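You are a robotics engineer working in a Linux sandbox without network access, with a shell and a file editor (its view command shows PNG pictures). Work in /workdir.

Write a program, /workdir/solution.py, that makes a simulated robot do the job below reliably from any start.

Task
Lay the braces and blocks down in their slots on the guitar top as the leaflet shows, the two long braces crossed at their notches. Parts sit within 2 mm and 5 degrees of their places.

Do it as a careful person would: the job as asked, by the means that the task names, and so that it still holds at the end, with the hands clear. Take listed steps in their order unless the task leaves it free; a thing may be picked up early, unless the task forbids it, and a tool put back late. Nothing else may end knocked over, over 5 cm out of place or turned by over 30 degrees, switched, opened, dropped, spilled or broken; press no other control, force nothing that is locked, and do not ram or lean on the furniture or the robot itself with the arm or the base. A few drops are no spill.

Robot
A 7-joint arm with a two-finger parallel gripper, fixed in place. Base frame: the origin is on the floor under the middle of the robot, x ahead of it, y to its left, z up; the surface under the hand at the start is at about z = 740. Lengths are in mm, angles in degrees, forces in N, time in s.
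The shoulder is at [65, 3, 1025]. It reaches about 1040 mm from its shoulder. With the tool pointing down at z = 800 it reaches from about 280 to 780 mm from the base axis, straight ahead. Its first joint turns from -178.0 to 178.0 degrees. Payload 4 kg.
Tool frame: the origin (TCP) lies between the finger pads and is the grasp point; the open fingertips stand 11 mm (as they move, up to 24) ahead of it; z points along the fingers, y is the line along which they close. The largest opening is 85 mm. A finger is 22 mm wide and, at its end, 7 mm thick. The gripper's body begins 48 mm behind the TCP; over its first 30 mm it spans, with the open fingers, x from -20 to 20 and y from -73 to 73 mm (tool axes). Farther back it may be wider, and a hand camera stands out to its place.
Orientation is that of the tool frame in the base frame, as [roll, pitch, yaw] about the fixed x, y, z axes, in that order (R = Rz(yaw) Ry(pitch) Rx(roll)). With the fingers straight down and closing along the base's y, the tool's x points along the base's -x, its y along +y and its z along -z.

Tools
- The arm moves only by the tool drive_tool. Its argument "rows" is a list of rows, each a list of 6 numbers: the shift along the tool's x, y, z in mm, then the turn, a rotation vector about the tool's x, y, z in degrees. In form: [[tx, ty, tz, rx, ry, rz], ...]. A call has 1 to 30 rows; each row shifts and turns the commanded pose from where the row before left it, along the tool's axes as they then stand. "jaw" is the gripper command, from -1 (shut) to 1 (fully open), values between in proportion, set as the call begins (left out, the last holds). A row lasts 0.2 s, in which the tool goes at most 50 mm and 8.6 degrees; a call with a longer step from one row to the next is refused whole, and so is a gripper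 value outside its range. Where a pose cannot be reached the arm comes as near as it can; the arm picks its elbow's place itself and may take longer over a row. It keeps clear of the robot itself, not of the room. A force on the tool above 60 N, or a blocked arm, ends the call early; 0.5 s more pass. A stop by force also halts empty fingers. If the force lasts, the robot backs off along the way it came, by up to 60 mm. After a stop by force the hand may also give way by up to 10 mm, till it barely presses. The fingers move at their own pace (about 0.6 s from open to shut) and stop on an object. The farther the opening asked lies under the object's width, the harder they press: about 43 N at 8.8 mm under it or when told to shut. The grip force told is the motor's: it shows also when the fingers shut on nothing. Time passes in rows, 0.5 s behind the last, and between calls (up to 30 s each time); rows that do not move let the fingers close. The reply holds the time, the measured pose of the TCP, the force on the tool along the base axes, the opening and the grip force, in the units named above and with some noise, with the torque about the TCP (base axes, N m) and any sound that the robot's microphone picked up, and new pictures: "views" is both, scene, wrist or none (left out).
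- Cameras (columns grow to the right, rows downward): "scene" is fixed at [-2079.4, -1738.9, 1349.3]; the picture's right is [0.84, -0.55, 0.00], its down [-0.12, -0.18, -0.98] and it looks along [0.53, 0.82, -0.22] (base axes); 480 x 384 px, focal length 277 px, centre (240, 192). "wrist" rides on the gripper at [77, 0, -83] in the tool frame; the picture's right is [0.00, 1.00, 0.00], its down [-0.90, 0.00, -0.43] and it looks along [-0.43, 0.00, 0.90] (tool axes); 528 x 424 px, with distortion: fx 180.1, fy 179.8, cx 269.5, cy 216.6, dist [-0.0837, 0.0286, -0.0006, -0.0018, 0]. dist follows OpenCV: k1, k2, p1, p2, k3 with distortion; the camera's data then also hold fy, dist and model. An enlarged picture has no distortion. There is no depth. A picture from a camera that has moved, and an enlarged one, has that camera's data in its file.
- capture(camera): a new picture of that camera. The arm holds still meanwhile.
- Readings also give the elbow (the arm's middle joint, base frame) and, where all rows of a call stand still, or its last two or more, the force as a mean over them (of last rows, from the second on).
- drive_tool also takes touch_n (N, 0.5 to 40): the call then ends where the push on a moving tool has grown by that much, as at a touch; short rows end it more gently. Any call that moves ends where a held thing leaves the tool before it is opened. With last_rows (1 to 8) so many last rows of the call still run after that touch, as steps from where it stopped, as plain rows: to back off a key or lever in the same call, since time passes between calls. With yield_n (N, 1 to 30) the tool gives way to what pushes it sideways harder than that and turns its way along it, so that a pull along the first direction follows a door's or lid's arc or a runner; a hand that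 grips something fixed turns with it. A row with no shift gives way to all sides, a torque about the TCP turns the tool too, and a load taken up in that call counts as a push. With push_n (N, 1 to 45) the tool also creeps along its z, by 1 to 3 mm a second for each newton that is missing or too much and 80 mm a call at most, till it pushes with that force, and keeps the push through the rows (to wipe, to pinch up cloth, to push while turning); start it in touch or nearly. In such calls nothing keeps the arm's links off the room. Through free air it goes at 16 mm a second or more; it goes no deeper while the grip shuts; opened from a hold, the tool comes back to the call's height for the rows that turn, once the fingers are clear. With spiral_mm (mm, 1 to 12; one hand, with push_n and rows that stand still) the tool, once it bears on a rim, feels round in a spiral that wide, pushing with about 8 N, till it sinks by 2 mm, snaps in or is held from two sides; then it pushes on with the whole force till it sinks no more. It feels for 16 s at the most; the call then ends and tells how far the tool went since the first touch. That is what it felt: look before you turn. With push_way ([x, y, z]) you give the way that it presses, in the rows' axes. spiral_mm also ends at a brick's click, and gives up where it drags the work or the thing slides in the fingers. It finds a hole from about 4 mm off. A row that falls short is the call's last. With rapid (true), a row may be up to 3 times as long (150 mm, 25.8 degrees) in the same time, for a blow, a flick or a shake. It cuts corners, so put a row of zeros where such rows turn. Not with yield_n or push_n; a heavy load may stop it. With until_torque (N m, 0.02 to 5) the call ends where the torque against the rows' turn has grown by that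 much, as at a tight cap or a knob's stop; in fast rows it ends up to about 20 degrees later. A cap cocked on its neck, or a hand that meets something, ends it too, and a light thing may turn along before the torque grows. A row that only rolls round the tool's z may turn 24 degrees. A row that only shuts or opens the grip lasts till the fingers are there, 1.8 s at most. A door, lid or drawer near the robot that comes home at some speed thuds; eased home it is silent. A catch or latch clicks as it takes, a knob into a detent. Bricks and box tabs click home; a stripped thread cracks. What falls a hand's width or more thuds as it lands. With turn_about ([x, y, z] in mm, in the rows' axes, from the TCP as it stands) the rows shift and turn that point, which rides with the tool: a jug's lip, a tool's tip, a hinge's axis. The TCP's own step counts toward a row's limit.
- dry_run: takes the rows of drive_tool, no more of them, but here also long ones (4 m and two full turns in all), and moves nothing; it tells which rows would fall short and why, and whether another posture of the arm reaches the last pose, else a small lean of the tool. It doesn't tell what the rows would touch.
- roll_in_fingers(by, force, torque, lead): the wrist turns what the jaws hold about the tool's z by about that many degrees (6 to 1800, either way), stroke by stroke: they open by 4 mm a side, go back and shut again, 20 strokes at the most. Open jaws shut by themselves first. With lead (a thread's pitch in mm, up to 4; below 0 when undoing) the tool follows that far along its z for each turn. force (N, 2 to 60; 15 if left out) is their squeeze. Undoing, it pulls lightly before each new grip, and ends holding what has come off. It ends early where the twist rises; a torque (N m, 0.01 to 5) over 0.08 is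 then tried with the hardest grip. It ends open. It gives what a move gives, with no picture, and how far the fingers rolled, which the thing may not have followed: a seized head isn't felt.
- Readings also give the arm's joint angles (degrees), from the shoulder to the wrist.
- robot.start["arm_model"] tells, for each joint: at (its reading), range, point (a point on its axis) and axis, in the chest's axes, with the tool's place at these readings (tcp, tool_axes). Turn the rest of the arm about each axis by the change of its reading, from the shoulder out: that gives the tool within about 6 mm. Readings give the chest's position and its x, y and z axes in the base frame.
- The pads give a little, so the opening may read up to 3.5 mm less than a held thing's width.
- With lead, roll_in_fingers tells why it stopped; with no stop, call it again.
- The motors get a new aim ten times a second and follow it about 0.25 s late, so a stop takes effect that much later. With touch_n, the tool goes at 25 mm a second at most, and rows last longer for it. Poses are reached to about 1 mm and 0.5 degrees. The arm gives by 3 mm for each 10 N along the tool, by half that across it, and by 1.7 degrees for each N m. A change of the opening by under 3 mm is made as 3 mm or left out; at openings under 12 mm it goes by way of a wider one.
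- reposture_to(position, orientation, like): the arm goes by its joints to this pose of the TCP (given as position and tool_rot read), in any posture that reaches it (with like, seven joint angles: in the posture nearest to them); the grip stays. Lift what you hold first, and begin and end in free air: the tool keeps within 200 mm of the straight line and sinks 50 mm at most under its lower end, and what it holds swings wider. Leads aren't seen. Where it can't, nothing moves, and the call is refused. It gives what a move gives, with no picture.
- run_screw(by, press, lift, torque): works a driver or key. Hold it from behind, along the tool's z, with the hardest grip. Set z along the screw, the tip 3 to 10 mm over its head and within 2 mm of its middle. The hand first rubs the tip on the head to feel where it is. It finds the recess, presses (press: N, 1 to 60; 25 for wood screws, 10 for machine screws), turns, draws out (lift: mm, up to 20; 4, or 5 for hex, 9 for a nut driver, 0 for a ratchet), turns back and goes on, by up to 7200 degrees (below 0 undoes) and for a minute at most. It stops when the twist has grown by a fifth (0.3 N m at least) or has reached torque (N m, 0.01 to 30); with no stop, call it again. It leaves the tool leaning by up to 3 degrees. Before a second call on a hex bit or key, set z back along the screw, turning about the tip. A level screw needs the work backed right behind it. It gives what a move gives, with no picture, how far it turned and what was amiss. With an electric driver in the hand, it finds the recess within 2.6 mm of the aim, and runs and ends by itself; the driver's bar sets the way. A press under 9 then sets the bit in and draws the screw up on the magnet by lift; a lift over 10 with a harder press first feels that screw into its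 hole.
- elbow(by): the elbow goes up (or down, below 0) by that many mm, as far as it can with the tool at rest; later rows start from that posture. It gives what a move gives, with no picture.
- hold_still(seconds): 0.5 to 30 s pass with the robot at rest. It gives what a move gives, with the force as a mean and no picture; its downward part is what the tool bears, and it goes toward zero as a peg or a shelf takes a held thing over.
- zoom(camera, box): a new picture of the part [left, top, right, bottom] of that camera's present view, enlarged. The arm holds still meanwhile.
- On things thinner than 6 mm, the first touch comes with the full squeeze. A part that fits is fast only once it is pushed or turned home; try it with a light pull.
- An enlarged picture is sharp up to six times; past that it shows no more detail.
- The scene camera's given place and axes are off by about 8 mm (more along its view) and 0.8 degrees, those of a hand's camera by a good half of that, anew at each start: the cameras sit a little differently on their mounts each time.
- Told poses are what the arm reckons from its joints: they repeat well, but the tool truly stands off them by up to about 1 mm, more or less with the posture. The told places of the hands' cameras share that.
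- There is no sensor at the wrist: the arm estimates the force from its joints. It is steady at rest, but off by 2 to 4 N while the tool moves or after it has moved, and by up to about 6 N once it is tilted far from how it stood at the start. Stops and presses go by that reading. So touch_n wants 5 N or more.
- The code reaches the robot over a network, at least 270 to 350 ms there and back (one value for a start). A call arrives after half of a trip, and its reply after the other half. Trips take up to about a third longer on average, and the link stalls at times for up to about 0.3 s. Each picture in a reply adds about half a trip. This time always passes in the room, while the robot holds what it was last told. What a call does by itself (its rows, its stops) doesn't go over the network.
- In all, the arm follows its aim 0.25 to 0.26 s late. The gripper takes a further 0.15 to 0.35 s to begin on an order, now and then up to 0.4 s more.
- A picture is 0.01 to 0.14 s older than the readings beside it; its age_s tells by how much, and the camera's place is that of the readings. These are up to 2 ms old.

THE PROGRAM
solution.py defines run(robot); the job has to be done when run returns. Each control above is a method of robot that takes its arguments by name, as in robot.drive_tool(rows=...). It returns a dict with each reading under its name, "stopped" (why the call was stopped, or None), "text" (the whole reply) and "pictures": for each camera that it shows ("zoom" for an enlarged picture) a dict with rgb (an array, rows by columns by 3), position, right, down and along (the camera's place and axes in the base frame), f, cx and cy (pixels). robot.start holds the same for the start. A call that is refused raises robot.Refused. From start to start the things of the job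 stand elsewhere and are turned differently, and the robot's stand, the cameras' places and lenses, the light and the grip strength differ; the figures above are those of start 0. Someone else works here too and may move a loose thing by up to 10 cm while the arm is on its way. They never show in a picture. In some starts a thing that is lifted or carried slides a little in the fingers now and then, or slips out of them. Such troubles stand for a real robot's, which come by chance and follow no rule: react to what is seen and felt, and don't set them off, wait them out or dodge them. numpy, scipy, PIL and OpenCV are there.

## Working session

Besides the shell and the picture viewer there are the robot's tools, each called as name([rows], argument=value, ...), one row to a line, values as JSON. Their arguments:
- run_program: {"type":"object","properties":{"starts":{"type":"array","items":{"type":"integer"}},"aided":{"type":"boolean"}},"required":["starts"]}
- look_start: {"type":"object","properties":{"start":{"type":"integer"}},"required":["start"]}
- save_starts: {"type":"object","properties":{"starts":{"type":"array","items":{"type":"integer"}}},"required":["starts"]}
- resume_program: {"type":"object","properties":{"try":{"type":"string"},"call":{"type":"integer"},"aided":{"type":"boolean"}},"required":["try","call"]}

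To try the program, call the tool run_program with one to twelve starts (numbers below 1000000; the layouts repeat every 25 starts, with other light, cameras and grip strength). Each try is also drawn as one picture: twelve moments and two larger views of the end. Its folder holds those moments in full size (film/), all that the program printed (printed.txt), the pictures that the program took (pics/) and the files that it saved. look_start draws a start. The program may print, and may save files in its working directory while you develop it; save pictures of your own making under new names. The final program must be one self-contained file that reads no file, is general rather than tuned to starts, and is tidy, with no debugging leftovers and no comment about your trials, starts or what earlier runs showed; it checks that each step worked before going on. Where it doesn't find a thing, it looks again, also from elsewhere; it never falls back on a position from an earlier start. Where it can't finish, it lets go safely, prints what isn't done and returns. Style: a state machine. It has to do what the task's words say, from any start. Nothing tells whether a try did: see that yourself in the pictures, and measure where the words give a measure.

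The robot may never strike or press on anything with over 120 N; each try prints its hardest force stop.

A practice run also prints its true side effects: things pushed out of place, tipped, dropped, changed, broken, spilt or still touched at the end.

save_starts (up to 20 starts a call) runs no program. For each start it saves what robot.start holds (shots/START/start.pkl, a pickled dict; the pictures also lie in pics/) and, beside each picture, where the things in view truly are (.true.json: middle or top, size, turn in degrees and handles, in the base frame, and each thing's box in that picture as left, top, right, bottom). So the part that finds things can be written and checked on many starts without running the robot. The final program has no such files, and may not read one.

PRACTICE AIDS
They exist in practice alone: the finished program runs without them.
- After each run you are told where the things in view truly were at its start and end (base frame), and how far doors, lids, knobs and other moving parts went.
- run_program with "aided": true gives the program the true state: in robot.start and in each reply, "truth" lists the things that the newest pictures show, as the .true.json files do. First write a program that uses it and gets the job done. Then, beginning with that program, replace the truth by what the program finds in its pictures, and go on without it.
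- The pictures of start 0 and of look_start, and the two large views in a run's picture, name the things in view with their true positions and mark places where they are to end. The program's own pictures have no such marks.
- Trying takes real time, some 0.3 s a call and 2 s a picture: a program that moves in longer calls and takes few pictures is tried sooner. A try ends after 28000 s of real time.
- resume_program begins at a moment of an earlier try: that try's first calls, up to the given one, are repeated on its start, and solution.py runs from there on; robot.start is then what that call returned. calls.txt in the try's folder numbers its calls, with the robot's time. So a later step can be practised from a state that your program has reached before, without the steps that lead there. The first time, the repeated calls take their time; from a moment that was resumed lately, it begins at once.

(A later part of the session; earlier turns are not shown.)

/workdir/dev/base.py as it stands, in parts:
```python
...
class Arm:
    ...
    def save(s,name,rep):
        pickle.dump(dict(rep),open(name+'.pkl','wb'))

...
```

View /workdir/runs/075_start137/film.png

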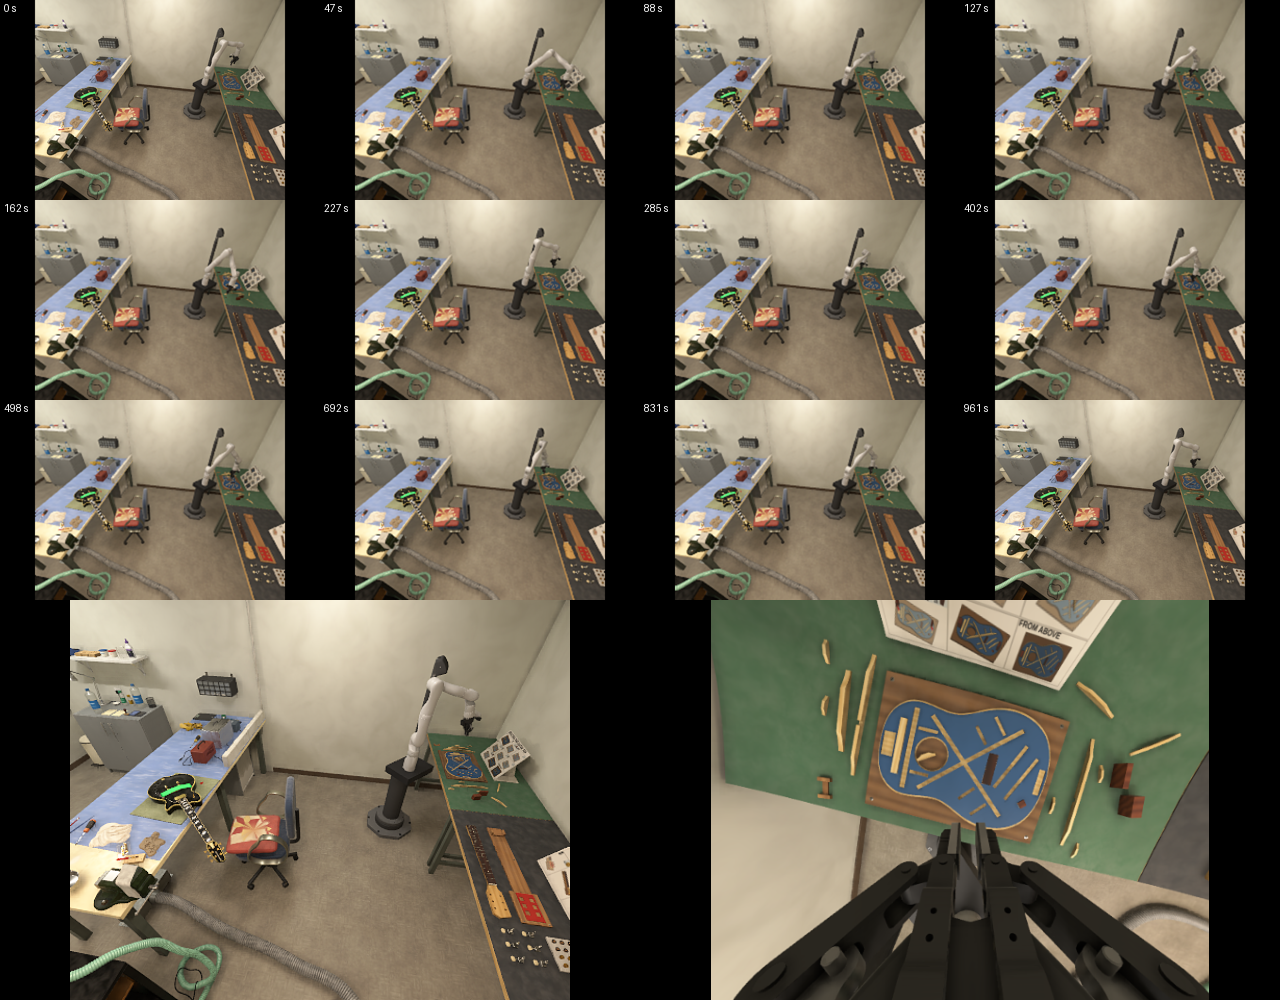

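```bash
cd /workdir; ls runs/075_start137/pics | grep png | tail -50 | tr '\n' ' '; tail -3 runs/075_start137/calls.txt; sed -n 266,420p dev/p6_job.py
```

```text
333_zoom.png 335_zoom.png 337_zoom.png 339_zoom.png 347_zoom.png 349_zoom.png 362_zoom.png 364_zoom.png 366_zoom.png 372_zoom.png 374_zoom.png 381_zoom.png 383_zoom.png 385_zoom.png 387_zoom.png 389_zoom.png 391_zoom.png 393_zoom.png 395_zoom.png 397_zoom.png 400_zoom.png 402_zoom.png 404_zoom.png 406_zoom.png 408_zoom.png 410_zoom.png 412_zoom.png 415_zoom.png 417_zoom.png 419_zoom.png 421_zoom.png 423_zoom.png 425_zoom.png 427_zoom.png 430_zoom.png 432_zoom.png 434_zoom.png 436_zoom.png 439_zoom.png 441_zoom.png 443_zoom.png 445_zoom.png 447_zoom.png 450_zoom.png 452_zoom.png 454_zoom.png 456_zoom.png 458_zoom.png 460_zoom.png 463_zoom.png 412 925.9 s zoom
413 959.0 s drive_tool
414 961.0 s reposture_to
            views[-1].displace(inv(self.drift(views[-1])))
        log('   seen', dump=dict(views=views, scene=self.scene, slot=self.slot))
        return views

    # -------------------------------------------------------------- states: getting to know the bench
    def find_template(self):
        arm = self.arm
        attempt = self.count("the template was not found", 8)
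        patch = blue_patch(arm.view(self.robot.start["pictures"]["wrist"]))
        x, y = (1, 0) if patch is None else patch.mean(0) - arm.shoulder[:2]
        side = np.degrees(np.arctan2(y, x)) + (0, 0, 45, -45, 90, -90, 20, -20)[attempt - 1]
        self.retreat(side)
        view = arm.look(box=[0, 0, *PICTURE_SIZE])
        patch = blue_patch(view)
        if patch is None:
            return self.find_template
        guess = pose((*cv2.minAreaRect(patch)[0], BENCH_Z), side)
        self.seat = place_template(view, guess, 60, np.arange(-180, 180, 4.0))
        return self.calibrate

    def calibrate(self):
        arm, views = self.arm, []
        for station in board_stations(self.seat):
            arm.move(station, jaw=1)
            views.append(arm.look(box=[100, 70, 430, 335]))
        board, marks = template_marks(views, self.seat)
        found = calibrate(views, board, marks, BENCH_Z)
        if found is None:
            return self.find_template
        over_mat = hand(apply(found[0], (60, 45, MAT_TOP + tip_length(0))), heading(board))
        arm.move(raised(over_mat, 60), raised(over_mat, 15), jaw=-1)
        touched = arm.feel(raised(over_mat, -10), 9) and arm.feel(raised(over_mat, -10), 9)
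        level = arm.tool[2, 3] - tip_length(0) - MAT_TOP
        arm.move(raised(over_mat, 120))
        found = calibrate(views, board, marks, level) if touched and abs(level - BENCH_Z) < 5 else None
        if found is None:
            return self.find_template
        log('level', level, found[1].round(2))
        self.scene, arm.mount_error = Scene(found[0]), found[1]
        self.planner = Planner(arm, self.scene)
        return self.survey

    def survey(self):
        arm, scene, views = self.arm, self.scene, []
        again = self.count("parts were not found where they had been seen", 40) - 1
        sway = np.array([np.sin(2.4 * again), np.sin(1.3 * again)]) * (30, 25)
        for x, y, lean in OVER_BENCH:
            target = apply(scene.board, (x + sway[0], y + sway[1], 0))
            station = self.within_reach(aimed(target, heading(scene.board), lean, 330))
            if scene.bounds is None or views:
                arm.move(station, jaw=1)
            else:
                self.travel(station)
                arm.set_jaws(85, 3)
            views.append(arm.look(box=[45, 0, 485, 353]))
        if scene.leaflet is None:
            scene.map_bench(views)
        scene.drop_moved(views)
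        scene.find_parts(views, fallen=again > 0)
        self.bench_views = views
        log('found', len(scene.loose), [p.kind[:6] + f' {p.pose[2, 2]:.2f}' for p in scene.loose if p.doubt == 'stance'], dump=dict(views=views, scene=scene))
        return self.choose

    def search(self):
        """Look for missing parts on the template, and in odd poses on the bench."""
        scene, slot = self.scene, self.next_slot()
        views = self.bench_views + self.board_views(board_stations(scene.board))
        in_its_slot = SHAPES[SLOTS[slot][0]].dark, self.seat_of(slot)[:3, 3]
        traces = scene.traces(views, 3)[:3] + [in_its_slot] + scene.traces(views, 1)[:2]
        log('   traces', [(d, p.round()) for d, p in traces])
        for dark, place in traces:
            if any(SHAPES[kind].dark == dark for kind in scene.missing()):
                self.look_round(dark, place, [], 0.7 if self.searches < 4 else 0.5)
        return self.choose

    # -------------------------------------------------------------- states: taking a part
    def choose(self):
        """Settle whatever is in doubt or astray, before the next slot has its turn."""
        scene = self.scene
        self.count("the work does not get on", 400)
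        self.part = next((p for p in scene.loose if p.doubt == "stance"), None)
        if self.part is not None:
            return self.examine
        self.searches = self.searches + 1 if scene.missing() else 0
        if 0 < self.searches <= 6:
            return self.survey if self.searches % 2 else self.search
        self.slot = self.next_slot()
        self.part = next((p for p in scene.loose if scene.on_board(p.solid())), None)
        if self.part is not None:
            return self.clear_template
        if self.unchecked:
            return self.check
        if self.review_due:
            return self.review
        return self.finish if self.slot is None else self.select

    def select(self):
        """Pick the part for the slot, and what to do with it.  A failed crossing puts the lower brace in doubt."""
        scene, kind = self.scene, SLOTS[self.slot][0]
        if kind == UPPER and self.crossed:
            self.crossed = False
            scene.unlay(self.slot - 1)
            return self.choose
        standing = [p for p in scene.loose if p.level and p.pose[2, 2] > 0.5]
        parts = [p for p in standing if p.kind == kind and p.doubt is None]
        for purpose in (LAY, MOVE) if parts else ():
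            options = [(*self.planner.grasp(p, purpose, self.seat_of(self.slot)), p) for p in parts]
            _, self.grasp, self.part = min(options, key=lambda option: option[0])
            if self.grasp is not None and len(self.planner.failed) != 2:
                log('SLOT', self.slot, kind, 'cost', round(_, 1), [round(float(v)) for v in self.grasp[1:-1]], purpose[:4], np.round(hand_angles(inv(self.part.pose) @ self.grasp.tool)))
                return self.approach
        if parts:
            return self.make_room
        for part in scene.loose:
            if part.kind == kind or (kind, part.kind) == (UPPER, LOWER):
                self.part = part
                if part.doubt == "notch" or part not in standing:
                    return self.read_notch if part in standing else self.stand_up
        self.count(f"the {kind} was not found", 2)
        scene.loose.clear()
        self.searches = 0
        return self.choose

    def examine(self):
        """Look closely, from two sides, at a part that has been disturbed."""
        scene, part = self.scene, self.part
        if scene.on_board(part.solid()):
            scene.loose.remove(part)
            self.look_round(part.shape.dark, part.middle, [(part.kind, part.pose)])
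            return self.choose
        views = [self.look_at(part.solid(), margin=35) for _ in self.visit_sides(part, 10 + 0.3 * part.shape.length)]
        scene.loose.remove(part)
        scene.drop_moved(views)
        known = len(scene.loose)
        scene.find_parts(views, fallen=True, close=True)
        if part.doubt == "stance" and part.kind in scene.missing():
            T, _, truth = scene.judge([scene.evidence(view) for view in views], part.kind, part.pose)
            if truth > 0.7:
                scene.add(part.kind, T, None)
        log('examined', [(p.kind, p.pose[2, :3].round(2), (p.middle - part.middle).round()) for p in scene.loose[known:]], dump=dict(views=views, scene=scene))
        return self.choose

    def read_notch(self):
        """Tell the long braces and their ends apart, by a slanting look at the middle."""
        part, scene = self.part, self.scene
        for _ in self.visit_sides(part):
            view = self.look_at(apply(part.pose, corners((-45, -5, 0), (45, 5, 16))))
            _, unknown, _, bare = scene.evidence(view, part)
            T, _ = fit_part([(view, unknown)], LOWER, part.pose, (FIXED, 4, FIXED, FIXED, FIXED, 2), (4, 2))
            options = [(kind, T @ pose(yaw=turn)) for kind in (LOWER, UPPER) for turn in (0, 180)]
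            masks = [view.paint_part(*option) for option in options]
            notches = [np.any(masks, 0) & ~mask for mask in masks]
            open_share = [(notch & bare).sum() / max(notch.sum(), 1) for notch in notches]
            log('   notch', np.round(open_share, 2), dump=dict(views=[view], scene=scene, pose=T))
            second, best = np.argsort(open_share)[-2:]
```

```bash
cd /workdir; python3 - <<'EOF'
from PIL import Image
ims=[Image.open(f'runs/075_start137/pics/{n}_zoom.png') for n in (454,456,458,460)]
w,h=ims[0].size; print(w,h)
M=Image.new('RGB',(2*w,2*h))
for i,im in enumerate(ims): M.paste(im,((i%2)*w,(i//2)*h))
M.thumbnail((1100,900)); M.save('/tmp/m137.png')
EOF
cat dev/p5_plan.py
```

```text
528 425


# ------------------------------------------------------------------ room for the hand
ABOVE, HOVER, MOST_LEAN = 70.0, 32.0, 68.0
ROLL_FROM, ROLL_ROOM, ROLL_GRIP, PINNING = 31.0, 82.0, 1.5, (6.0, 3.0)
PAD = np.array([(x, 0, -z) for x in np.arange(-10.5, 11) for z in np.arange(0.25, 24, 0.5)])


def skin(points, step):
    """Points about `step` apart on the hull of these points."""
    found = []
    for a, b, c in points[ConvexHull(points).simplices]:
        count = int(max(np.linalg.norm(b - a), np.linalg.norm(c - a), np.linalg.norm(c - b)) / step) + 1
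        weights = np.array([(i, j, count - i - j) for i in range(count + 1) for j in range(count + 1 - i)])
        found.append(weights @ np.array([a, b, c]) / count)
    found = np.vstack([points] + found)
    return np.vstack([points, found[np.unique(np.floor(found / step), axis=0, return_index=True)[1]]])


@functools.lru_cache(maxsize=None)
def hand_points(opening):
    body, *fingers = finger_solids(opening)
    housing = [corners((-42, -45, -330), (42, 45, -78)), corners((40, -45, -125), (102, 45, -68))]
    return np.vstack([skin(solid, step) for solid, step in
                      zip([body] + fingers + housing, (10, 3, 4, 6, 3, 4, 6, 25, 12))])


class Room:
    """The scene's solids, for asking how far points keep off them."""

    def __init__(self, scene, *without, mat=True):
        self.scene = scene
        solids = [s for i, s in enumerate(scene.fixtures()) if mat or i not in (1, 2)]
        solids += scene.rest_bars() + [part.solid() for part in scene.parts(*without)]
        self.solids = [(s.min(0) - 30, s.max(0) + 30, np.unique(ConvexHull(s).equations.round(5), axis=0))
                       for s in solids]
        self.to_board = inv(scene.board)

    def clearance(self, points):
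        """The least distance to a solid or a wall, 30 at the most."""
        least = min(30.0, *(self.scene.bounds[1] - apply(self.to_board, points)[:, :2].max(0)))
        lowest, highest = points.min(0), points.max(0)
        for low, high, planes in self.solids:
            if (lowest < high).all() and (highest > low).all():
                near = points[((points > low) & (points < high)).all(1)]
                least = (near @ planes[:, :3].T + planes[:, 3]).max(1).min(initial=least)
        return least

    def around_hand(self, T, opening):
        return self.clearance(apply(T, hand_points(round(opening))))


# ------------------------------------------------------------------ ways to take and lay a part
# `lean` and `roll` are those of the hand as it sets the part down.
Grasp = collections.namedtuple("Grasp", "tool opening width lean roll purpose")
Stroke = collections.namedtuple("Stroke", "start end arc result")
LAY, MOVE, TURN = "lay in its slot", "move into the open", "turn onto its foot"
# Lean, roll and skew of the hand, for parts that are hard to get at.
DARING_TILTS = list(itertools.product((0, 10, -10, 20, -20, 30, 40), (0, 7, -7, 14, -14), (0, 20, -20, 35, -35)))


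def seatings(kind, T):
    """The poses in which a part of this kind is as good as at T."""
    shape = SHAPES[kind]
    step = 360 if kind in (LOWER, UPPER) else 90 if shape.length == shape.width else 180
    return [T @ pose(yaw=turn) for turn in range(0, 360, step)]


def cross_section(part, frame):
    """The frame moved under the part's cross-section there, its width, and the height of its lower shoulder."""
    points = apply(inv(frame) @ part.pose, part.shape.points)
    _, y, z = points[np.abs(points[:, 0]) < np.abs(points[:, 0]).min() + 5].T
    middle = (y.min() + y.max()) / 2
    top = min(z[y <= middle].max(), z[y >= middle].max())
    return frame @ pose((0, middle, z.min())), np.ptp(y), top - z.min()


def rights(part, frame):
    """Whether a quarter turn that brings the frame's x upwards gets the part nearer to its foot."""
    before, after = part.pose[2, 2], frame[:3, 0] @ part.pose[:3, 2]
    return after > before + 0.5 if part.shape.scalloped else abs(after) > 0.5


def within(zone, points):
    """Whether any of the points lies in the box whose half axes are those of the frame `zone`."""
    return (np.abs(apply(inv(zone), points)) < 1).all(1).any()


def needs_rolling(part):
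    """Whether it is one of the longer braces and lies on its side."""
    return part.shape.scalloped and part.shape.length > 70 and abs(part.pose[2, 1]) > 0.95


class Planner:
    """Chooses grasps, ways and places that the arm reaches and that touch nothing."""

    def __init__(self, arm, scene):
        self.arm, self.scene = arm, scene
        self.failed, self.kept_free = [], collections.deque(maxlen=2)

    def workable(self, T):
        return self.arm.reaches(T, 1) and self.arm.reaches(raised(T, ABOVE), 1)

    def laying(self, part, held, seat, width, room=None):
        """The best seat for a part that is held so, with its cost; None if the hand does not fit."""
        room, options = room or Room(self.scene, part, mat=False), []
        for T in seatings(part.kind, seat):
            tool = T @ inv(held)
            lowest = apply(tool, hand_points(round(width)))[:, 2].min() - self.scene.level
            if tool[2, 2] < -0.85 and lowest > SLOT_FLOOR + 0.4 and self.workable(tool):
                gap = room.around_hand(tool, width + RELEASE)
                if gap > 0.5:
                    spin = self.arm.joints(tool)[2]
                    options.append((3 * max(0, 3.5 - gap) + max(0, MAT_TOP - lowest) + (spin / 110) ** 2, T))
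        return min(options, key=lambda option: option[0], default=None)

    def holds(self, part, purpose, daring):
        """Ways to hold the part, as (cost, frame, width, top, tips' height, lean, roll, skew)."""
        frame, axes = stance(part)
        frame = pose((*part.middle[:2], part.solid()[:, 2].min()), heading(frame))
        shape, height = part.shape, part.shape.size[axes[2]]
        for turn in (0, 180, 90, 270):
            along, across = axes[:2] if turn % 180 == 0 else axes[1::-1]
            span, width = shape.size[[along, across]]
            if width > 70 or (shape.scalloped and axes[2] == 2 and across == 0):
                continue
            best, best_lean, reach, side = 0.0, 0, max(span / 2 - 8, 5), frame @ pose(yaw=turn)
            if purpose == LAY:
                lows = {max(min(SLOT_DEPTH + 0.7, height - 3.9), height - depth) if height > 5 else 1.0
                        for depth in (min(0.62 * height, 19), 0.42 * height, 4.0)}
                best, reach = 42.0 if span > 250 else 0.0, 25 if span > 100 else 0.15 * span
                tilts = [(lean, 0, 0) for lean in (0, 6, -6, 12, -12, 18, 24)
                         if abs(lean) < 2.2 * height and (across == 1 or span == width)]
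            elif purpose == TURN:
                lows, best, best_lean, reach = {max(1.0, height - 20)}, max(0.0, 9.5 - span / 2), MOST_LEAN - 90, 1
                tips_at = np.degrees(np.arctan2(span, height))
                tilts = [(lean, 0, 0) for lean in (0, -11, -22)
                         if rights(part, side) and -lean < 3.5 * (height - 7) + 1 and MOST_LEAN - lean > tips_at + 10]
            else:
                reach = max(shape.rise[0, 0] - FINGER_HALF, 1) if shape.scalloped and across == 2 else reach
                tilts = DARING_TILTS if daring else [(0, 0, 0), (10, 0, 0), (-10, 0, 0)]
            for offset in best + reach * np.array([0, 0.3, -0.3, 0.6, -0.6, 1, -1]):
                at, top = side @ pose((offset, 0, 0)), height if axes[2] != 2 or along else shape.top(offset)
                if purpose == MOVE:
                    at, width, top = cross_section(part, at)
                    over_mat = self.scene.level + MAT_TOP + 1.0 - at[2, 3]
                    lows = {max(1.0, low) for low in (top - 22, 0.45 * top, top - 4, over_mat) if low < top - 1.5}
                for low, (lean, roll, skew) in itertools.product(lows, tilts):
                    overlap = top - low - (width + 11) * abs(np.sin(np.radians(roll)))
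                    if overlap > (2.5 if purpose != MOVE or roll else 1.5 if daring else 2.9 + abs(lean) / 10):
                        cost = (3 * abs(offset - best) / reach + 5 * (low - min(lows)) / height
                                + 12 * max(0, 2.5 - overlap) + ((lean - best_lean) / 10) ** 2
                                + (roll / 4) ** 2 + (skew / 9) ** 2)
                        yield cost, at, width, top, low, lean, roll, skew

    def grasp(self, part, purpose, seat=None, daring=False):
        """The cost of the best grasp for this purpose, and the grasp; None if there is no room for one.

        Slanting and shallow grasps are for `daring` moves, and for parts that do not lie flat on the bench.
        """
        room, at_slot, best = Room(self.scene, part), Room(self.scene, part, mat=False), (np.inf, None)
        holds = self.holds(part, purpose, daring or not self.scene.lies_flat(part))
        for cost, frame, width, top, low, lean, roll, skew in sorted(holds, key=lambda hold: hold[0]):
            if cost >= best[0]:
                break
            tool = hand((0, 0, 0), skew, lean, roll) @ pose((0, 0, -tip_length(width)))
            if not self.arm.reaches(frame @ raised(tool, low), -15):
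                continue
            span = width / np.cos(np.radians(skew)) + 2 * FINGER_HALF * abs(np.tan(np.radians(skew)))
            for play in (6.0, 3.5, 2.0):
                opening = max(span + 2 * play, 12.0)
                lowest = min(apply(tool, hand_points(round(o)))[:, 2].min() for o in (width, min(opening, 85)))
                T = raised(tool, low - lowest)
                pad = apply(T, PAD + (0, 0, tip_length(width)))
                T = frame @ shifted(T, -np.r_[pad[pad[:, 2] < top].mean(0)[:2], 0])
                fits = opening <= 85 and apply(T, hand_points(round(width)))[:, 2].min() > self.scene.level + 0.5
                gap = room.around_hand(T, opening) if fits and self.workable(T) else -1
                gap = min(gap, room.around_hand(T, width) + 1) if gap > 0.7 and purpose == MOVE else gap
                total = cost + 2.5 * max(0, 4 - gap) + (6 - play) + (self.arm.joints(T)[2] / 110) ** 2
                total += 8 * sum(np.linalg.norm((T - other)[:3] * (30, 0, 30, 1)) < 8 for other in self.failed)
                if gap > 0.7 and total < best[0]:
                    laying = self.laying(part, inv(T) @ part.pose, seat, width, at_slot) if purpose == LAY else (0,)
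                    if laying is not None and total + laying[0] < best[0]:
                        last_lean = MOST_LEAN if purpose == TURN else lean
                        best = total + laying[0], Grasp(T, opening, width, last_lean, roll / 2, purpose)
        return best

    def hover(self, part, held, seat):
        """The hand's pose beside the slot in which the camera has the part against plain ground."""
        room, options = Room(self.scene, part), []
        seen = part.shape.points[apply(held, part.shape.points)[:, 0] > -FINGER_HALF]
        ahead = apply(held, seen)[:, 0]
        for along, side, aside in itertools.product((0, 8, -8, 16, -16), (1, -1), (10, 16, 22, 28)):
            T = raised(seat, HOVER) @ pose((along, side * (part.shape.width + aside), 0))
            tool, points = T @ inv(held), apply(T, seen)
            eye = apply(tool, CAMERA_PLACE)
            behind = eye + (points - eye) * (self.scene.level + MAT_TOP - eye[2]) / (points[:, 2:] - eye[2])
            plain = np.minimum(self.scene.plain(behind), 5.0)
            if self.arm.reaches(tool) and room.clearance(points) > 8:
                worth = 2 * plain[ahead > ahead.max() - 2].mean() + plain.mean()
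                options.append((worth - (abs(along) + aside) / 20, tool))
        return max(options, key=lambda option: option[0], default=(0, raised(seat, ABOVE) @ inv(held)))[1]

    def on_rim(self, part, held, seat, width):
        """Where the part is to rest on the mat first, a little aside."""
        level = raised(seat, SLOT_DEPTH)
        room = Room(self.scene, part, mat=False)

        def worth(T):
            gaps = room.around_hand(T @ inv(held), width), room.clearance(apply(raised(T, -0.2), part.shape.points))
            return min(*gaps, 2.5) - np.linalg.norm(T[:2, 3] - self.scene.board[:2, 3]) / 20

        return max((level @ pose((0, aside, 0)) for aside in (2.6, -2.6)), key=worth)

    def walls(self, lengths):
        """Frames at the foot of the board's side edges, that far from a corner, x pointing outwards."""
        deep, wide = BOARD_HALF
        return [self.scene.board @ pose((end * (deep - length), BOARD_SHIFT + side * wide, 0), 90 * side)
                for length, end, side in itertools.product(lengths, (1, -1), (1, -1))]

    def rolling_places(self, part):
        """The zones by the board in which the part may be rolled up, each with the loose parts in the way."""
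        scene, half, found = self.scene, part.shape.length / 2, []
        room = Room(scene, *scene.loose)
        for wall in self.walls((45, 80, 115, 150)):
            line = apply(wall, np.linspace((ROLL_FROM, -half, 4), (ROLL_FROM, half, 4), 30))
            tools = [wall @ hand((ROLL_FROM + x, 0, tip_length(0)), turn) for x, turn in ((26, 0), (0, 90), (0, -90))]
            if (scene.on_bench(line, 28) and room.clearance(line) > 23
                    and all(self.workable(T) and room.around_hand(T, 20) > 3 for T in tools)):
                zone = wall @ np.diag([ROLL_ROOM, half + 17, 1000, 1])
                found.append((zone, [other for other in scene.loose
                                     if other is not part and within(zone, apply(other.pose, other.shape.points))]))
        return sorted(found, key=lambda place: len(place[1]))

    def places(self, part, held, grasp):
        """The hand's poses, but for their height, for setting the part down, with margins; the best first."""
        scene, here, options = self.scene, self.arm.tool, []
        lying = Part(part.kind, hand((0, 0, 0), 0, grasp.lean, grasp.roll) @ held)
        if needs_rolling(lying):
            facing = np.degrees(np.arctan2(lying.pose[1, 2], lying.pose[0, 2]))
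            for zone in (zone for zone, in_the_way in self.rolling_places(part) if not in_the_way):
                tool = hand((0, 0, 0), heading(zone) - facing, grasp.lean, grasp.roll)
                target = apply(zone, (ROLL_FROM / ROLL_ROOM, 0, 0))
                yield shifted(tool, target - Part(part.kind, tool @ held).middle), 12
        for x, y, turn in itertools.product(range(-140, 400, 30), range(-540, 541, 30), range(-120, 121, 30)):
            tool = hand(apply(scene.board, (x, y, 0)), heading(scene.board) + turn, grasp.lean, grasp.roll)
            if 370 < np.linalg.norm((tool[:3, 3] - self.arm.shoulder)[:2]) < 660 and abs(y) > BOARD_HALF[1] + 30:
                outwards = (tool @ held)[:3, 2] @ scene.board[:3, 0]
                way = np.linalg.norm((tool - here)[:2, 3]) + abs(wrap(hand_angles(tool)[0] - hand_angles(here)[0]))
                options.append((way - 300 * outwards + 2 * max(0, abs(turn) - 90), tool))
        options.sort(key=lambda option: option[0])
        for margin, (_, tool) in itertools.product((29, 15, 8), options):
            if not any(within(zone, apply(tool @ held, part.shape.points[::3])) for zone in self.kept_free):
                yield tool, margin

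    def free_place(self, part, held, grasp, avoid):
        """The hand's pose for setting the part down: in the open, or by the board if it is to be rolled up."""
        room, scene = Room(self.scene, part), self.scene
        points = apply(held, part.shape.points[::3])
        solid = np.vstack([apply(held, part.shape.vertices), hand_points(round(grasp.width))])
        for tool, margin in self.places(part, held, grasp):
            tool = raised(tool, scene.level - apply(tool, solid)[:, 2].min())
            if (self.workable(tool) and all(np.linalg.norm((tool[:3, 3] - other)[:2]) > 70 for other in avoid)
                    and scene.on_bench(apply(tool, points), 25)
                    and room.clearance(apply(tool, points)) > margin
                    and room.around_hand(tool, min(grasp.width + RELEASE, 85)) > margin / 8
                    and self.route(raised(tool, 25), part, points) is not None):
                return tool
        return None

    def best_stroke(self, part, options):
        """Of (worth, stroke) pairs, the best one that the shut hand has room for."""
        room, good = Room(self.scene, part), []
        for worth, stroke in options:
            gaps = [room.around_hand(T, 0) for T in stroke[:2]]
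            if min(gaps) > 0.6 and all(self.workable(T) for T in stroke[:2]):
                good.append((worth + 3 * min(gaps[0], 5) - abs(self.arm.joints(stroke.start)[2]) / 100, stroke))
        return max(good, key=lambda option: option[0], default=(0, None))[1]

    def drag(self, part):
        """A pull on the part's top that brings it to where the fingers fit round it."""
        room, (frame, axes), steps = Room(self.scene, part), stance(part), []
        frame, width, _ = cross_section(part, pose(part.middle, heading(frame)))
        points = apply(raised(part.pose, 1.5), part.shape.points)
        local, length = apply(inv(frame) @ part.pose, part.shape.points), part.shape.size[axes[0]]
        grips = [frame @ hand((x * length, 0, tip_length(width) + 1.5), 0) for x in (0, 0.25, -0.25)]
        for angle, way in itertools.product(range(0, 360, 45), (14, 22, 32, 48, 70)):
            step = (frame @ pose(yaw=angle))[:3, 0] * way
            free = min(room.clearance(points + step * share) for share in (0.25, 0.5, 0.75, 1))
            if self.scene.on_bench(points + step, 5) and free > min(room.clearance(points), 1) - 0.5:
                gap = max(room.around_hand(shifted(T, step), min(width + 10, 85)) - 2 * (T is not grips[0])
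                          for T in grips)
                steps += [(3 * min(gap, 8) - way / 8, step)] if gap > 1 else []
        options, steps = [], sorted(steps, key=lambda option: -option[0])[:4]
        for (worth, step), x, y, turn in itertools.product(steps, (0, 0.2 * length, -0.2 * length),
                                                           range(-9, 10, 2), range(0, 360, 90)):
            if abs(y) < width / 2 + 4:
                top, across = local[np.abs(local[:, 0] - x) < FINGER_HALF, 2].max(), step @ frame[:3, 1]
                behind = (FINGER_HALF if turn % 180 else FINGER_THICK) - y * np.sign(across) - width / 2
                may_topple = abs(across) > 1 and top > 1.3 * width and behind < 1.5
                start = frame @ hand((x, y, top + tip_length(0)), turn)
                options.append((worth - abs(x) / 8 - abs(y) - 20 * may_topple,
                                Stroke(start, raised(shifted(start, step), -3), [], shifted(part.pose, 0.8 * step))))
        return self.best_stroke(part, options)

    def tipping(self, part):
        """A push that brings a fallen part nearer to its foot."""
        frame, axes = stance(part)
        width, height = part.shape.size[axes[1:]]
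        strokes = self.rolling if width > height else self.toppling
        sides = [side for side in (frame @ pose(yaw=yaw) for yaw in (90, 270)) if rights(part, side)]
        return self.best_stroke(part, ((0, stroke) for side in sides for stroke in strokes(part, side, width, height)))

    def toppling(self, part, side, width, height):
        """Strokes that press on the far edge of a part that stands tall, and draw it over."""
        fallen = apply(side @ pose((-width / 2, 0, 0), pitch=-90) @ pose((width / 2, 0, 0)) @ inv(side), part.solid())
        swept = np.vstack([fallen - by * side[:3, 0] for by in (0, 8)])
        if Room(self.scene, part).clearance(skin(swept, 4) + (0, 0, 1)) > 2 and self.scene.on_bench(swept, 8):
            angles, hold = np.radians(np.arange(0, 49, 6)), min(3.0, width / 2)
            arc = [(hold * (cos - 1) - height * sin, 0, hold * sin + height * (cos - 1))
                   for sin, cos in zip(np.sin(angles), np.cos(angles))]
            for turn in (0, 180):
                start = side @ hand((hold - width / 2 - FINGER_HALF, 0, height + tip_length(0)), turn)
                yield Stroke(start, raised(start, -1.5), np.array(arc) @ side[:3, :3].T,
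                             shifted(part.pose, -height * side[:3, 0]))

    def rolling(self, part, side, width, height):
        """Pushes from this side that pin a flat part to the board, lift it and roll it over the edge."""
        for wall in self.walls((BOARD_HALF[0],)):
            out, along, _ = apply(inv(wall), side[:3, 3])
            if wall[:3, 0] @ side[:3, 0] > 0.96 and -2 < out - width / 2 < 35 and abs(along) < BOARD_HALF[0] - 30:
                edge, angles = wall @ pose((0, along, 0)), np.radians(np.arange(0, 91, 15))
                near, high, tip = width - PINNING[0], width - PINNING[1], tip_length(0)
                way = [(near, 0, z) for z in np.linspace(ROLL_GRIP, BOARD_TOP, 4)[:-1]]
                way += [(near * cos, 0, BOARD_TOP + high * sin) for sin, cos in zip(np.sin(angles), np.cos(angles))]
                way += [(x, 0, BOARD_TOP + high) for x in (-3.5, -7)]
                upright = edge @ pose((-9, 0, BOARD_TOP), pitch=-90) @ pose((width / 2, 0, -height / 2)) @ inv(side)
                for turn in (0, 180):
                    yield Stroke(edge @ hand((out + width / 2 + FINGER_HALF + 8, 0, tip), turn),
                                 edge @ hand((near + FINGER_HALF, 0, tip + ROLL_GRIP), turn),
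                                 (np.array(way) - way[0]) @ edge[:3, :3].T, upright @ part.pose)

    def route(self, goal, carried=None, points=None, opening=None):
        """Goals that take the hand, and the points that it carries, up, across and down to `goal`."""
        room, here = Room(self.scene, carried), self.arm.tool
        body = np.vstack([hand_points(round(opening or self.arm.opening))] + ([] if points is None else [points]))

        def lifted(T, height):
            return raised(T, max(0.0, self.scene.level + height - apply(T, body)[:, 2].min()))

        def drawn_in(T, by):
            return shifted(T, -by * self.scene.board[:3, 0])

        best = (-np.inf, None)
        for back, height in itertools.product((0, 80, 160), (48, 66, 110)):
            ends = [lifted(here, height), lifted(goal, height)]
            vias = [drawn_in(T, min(back, max(0.0, apply(room.to_board, T[:3, 3])[0]))) for T in ends]
            goals = [ends[0]] + (vias if back else []) + [ends[1]]
            poses = self.arm.path(goals[1:], 22.0, goals[0], 4.0)
            if all(self.arm.reaches(T, -6) for T in poses):
                gap = min(room.clearance(apply(T, body)) for T in poses)
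                if gap > best[0]:
                    best = gap, goals + [goal]
                if gap > 14:
                    break
        at_ends = min(room.clearance(apply(lifted(T, 48), body)) for T in (here, goal))
        return best[1] if best[0] > np.clip(at_ends - 1.5, 0, 3) else None
```

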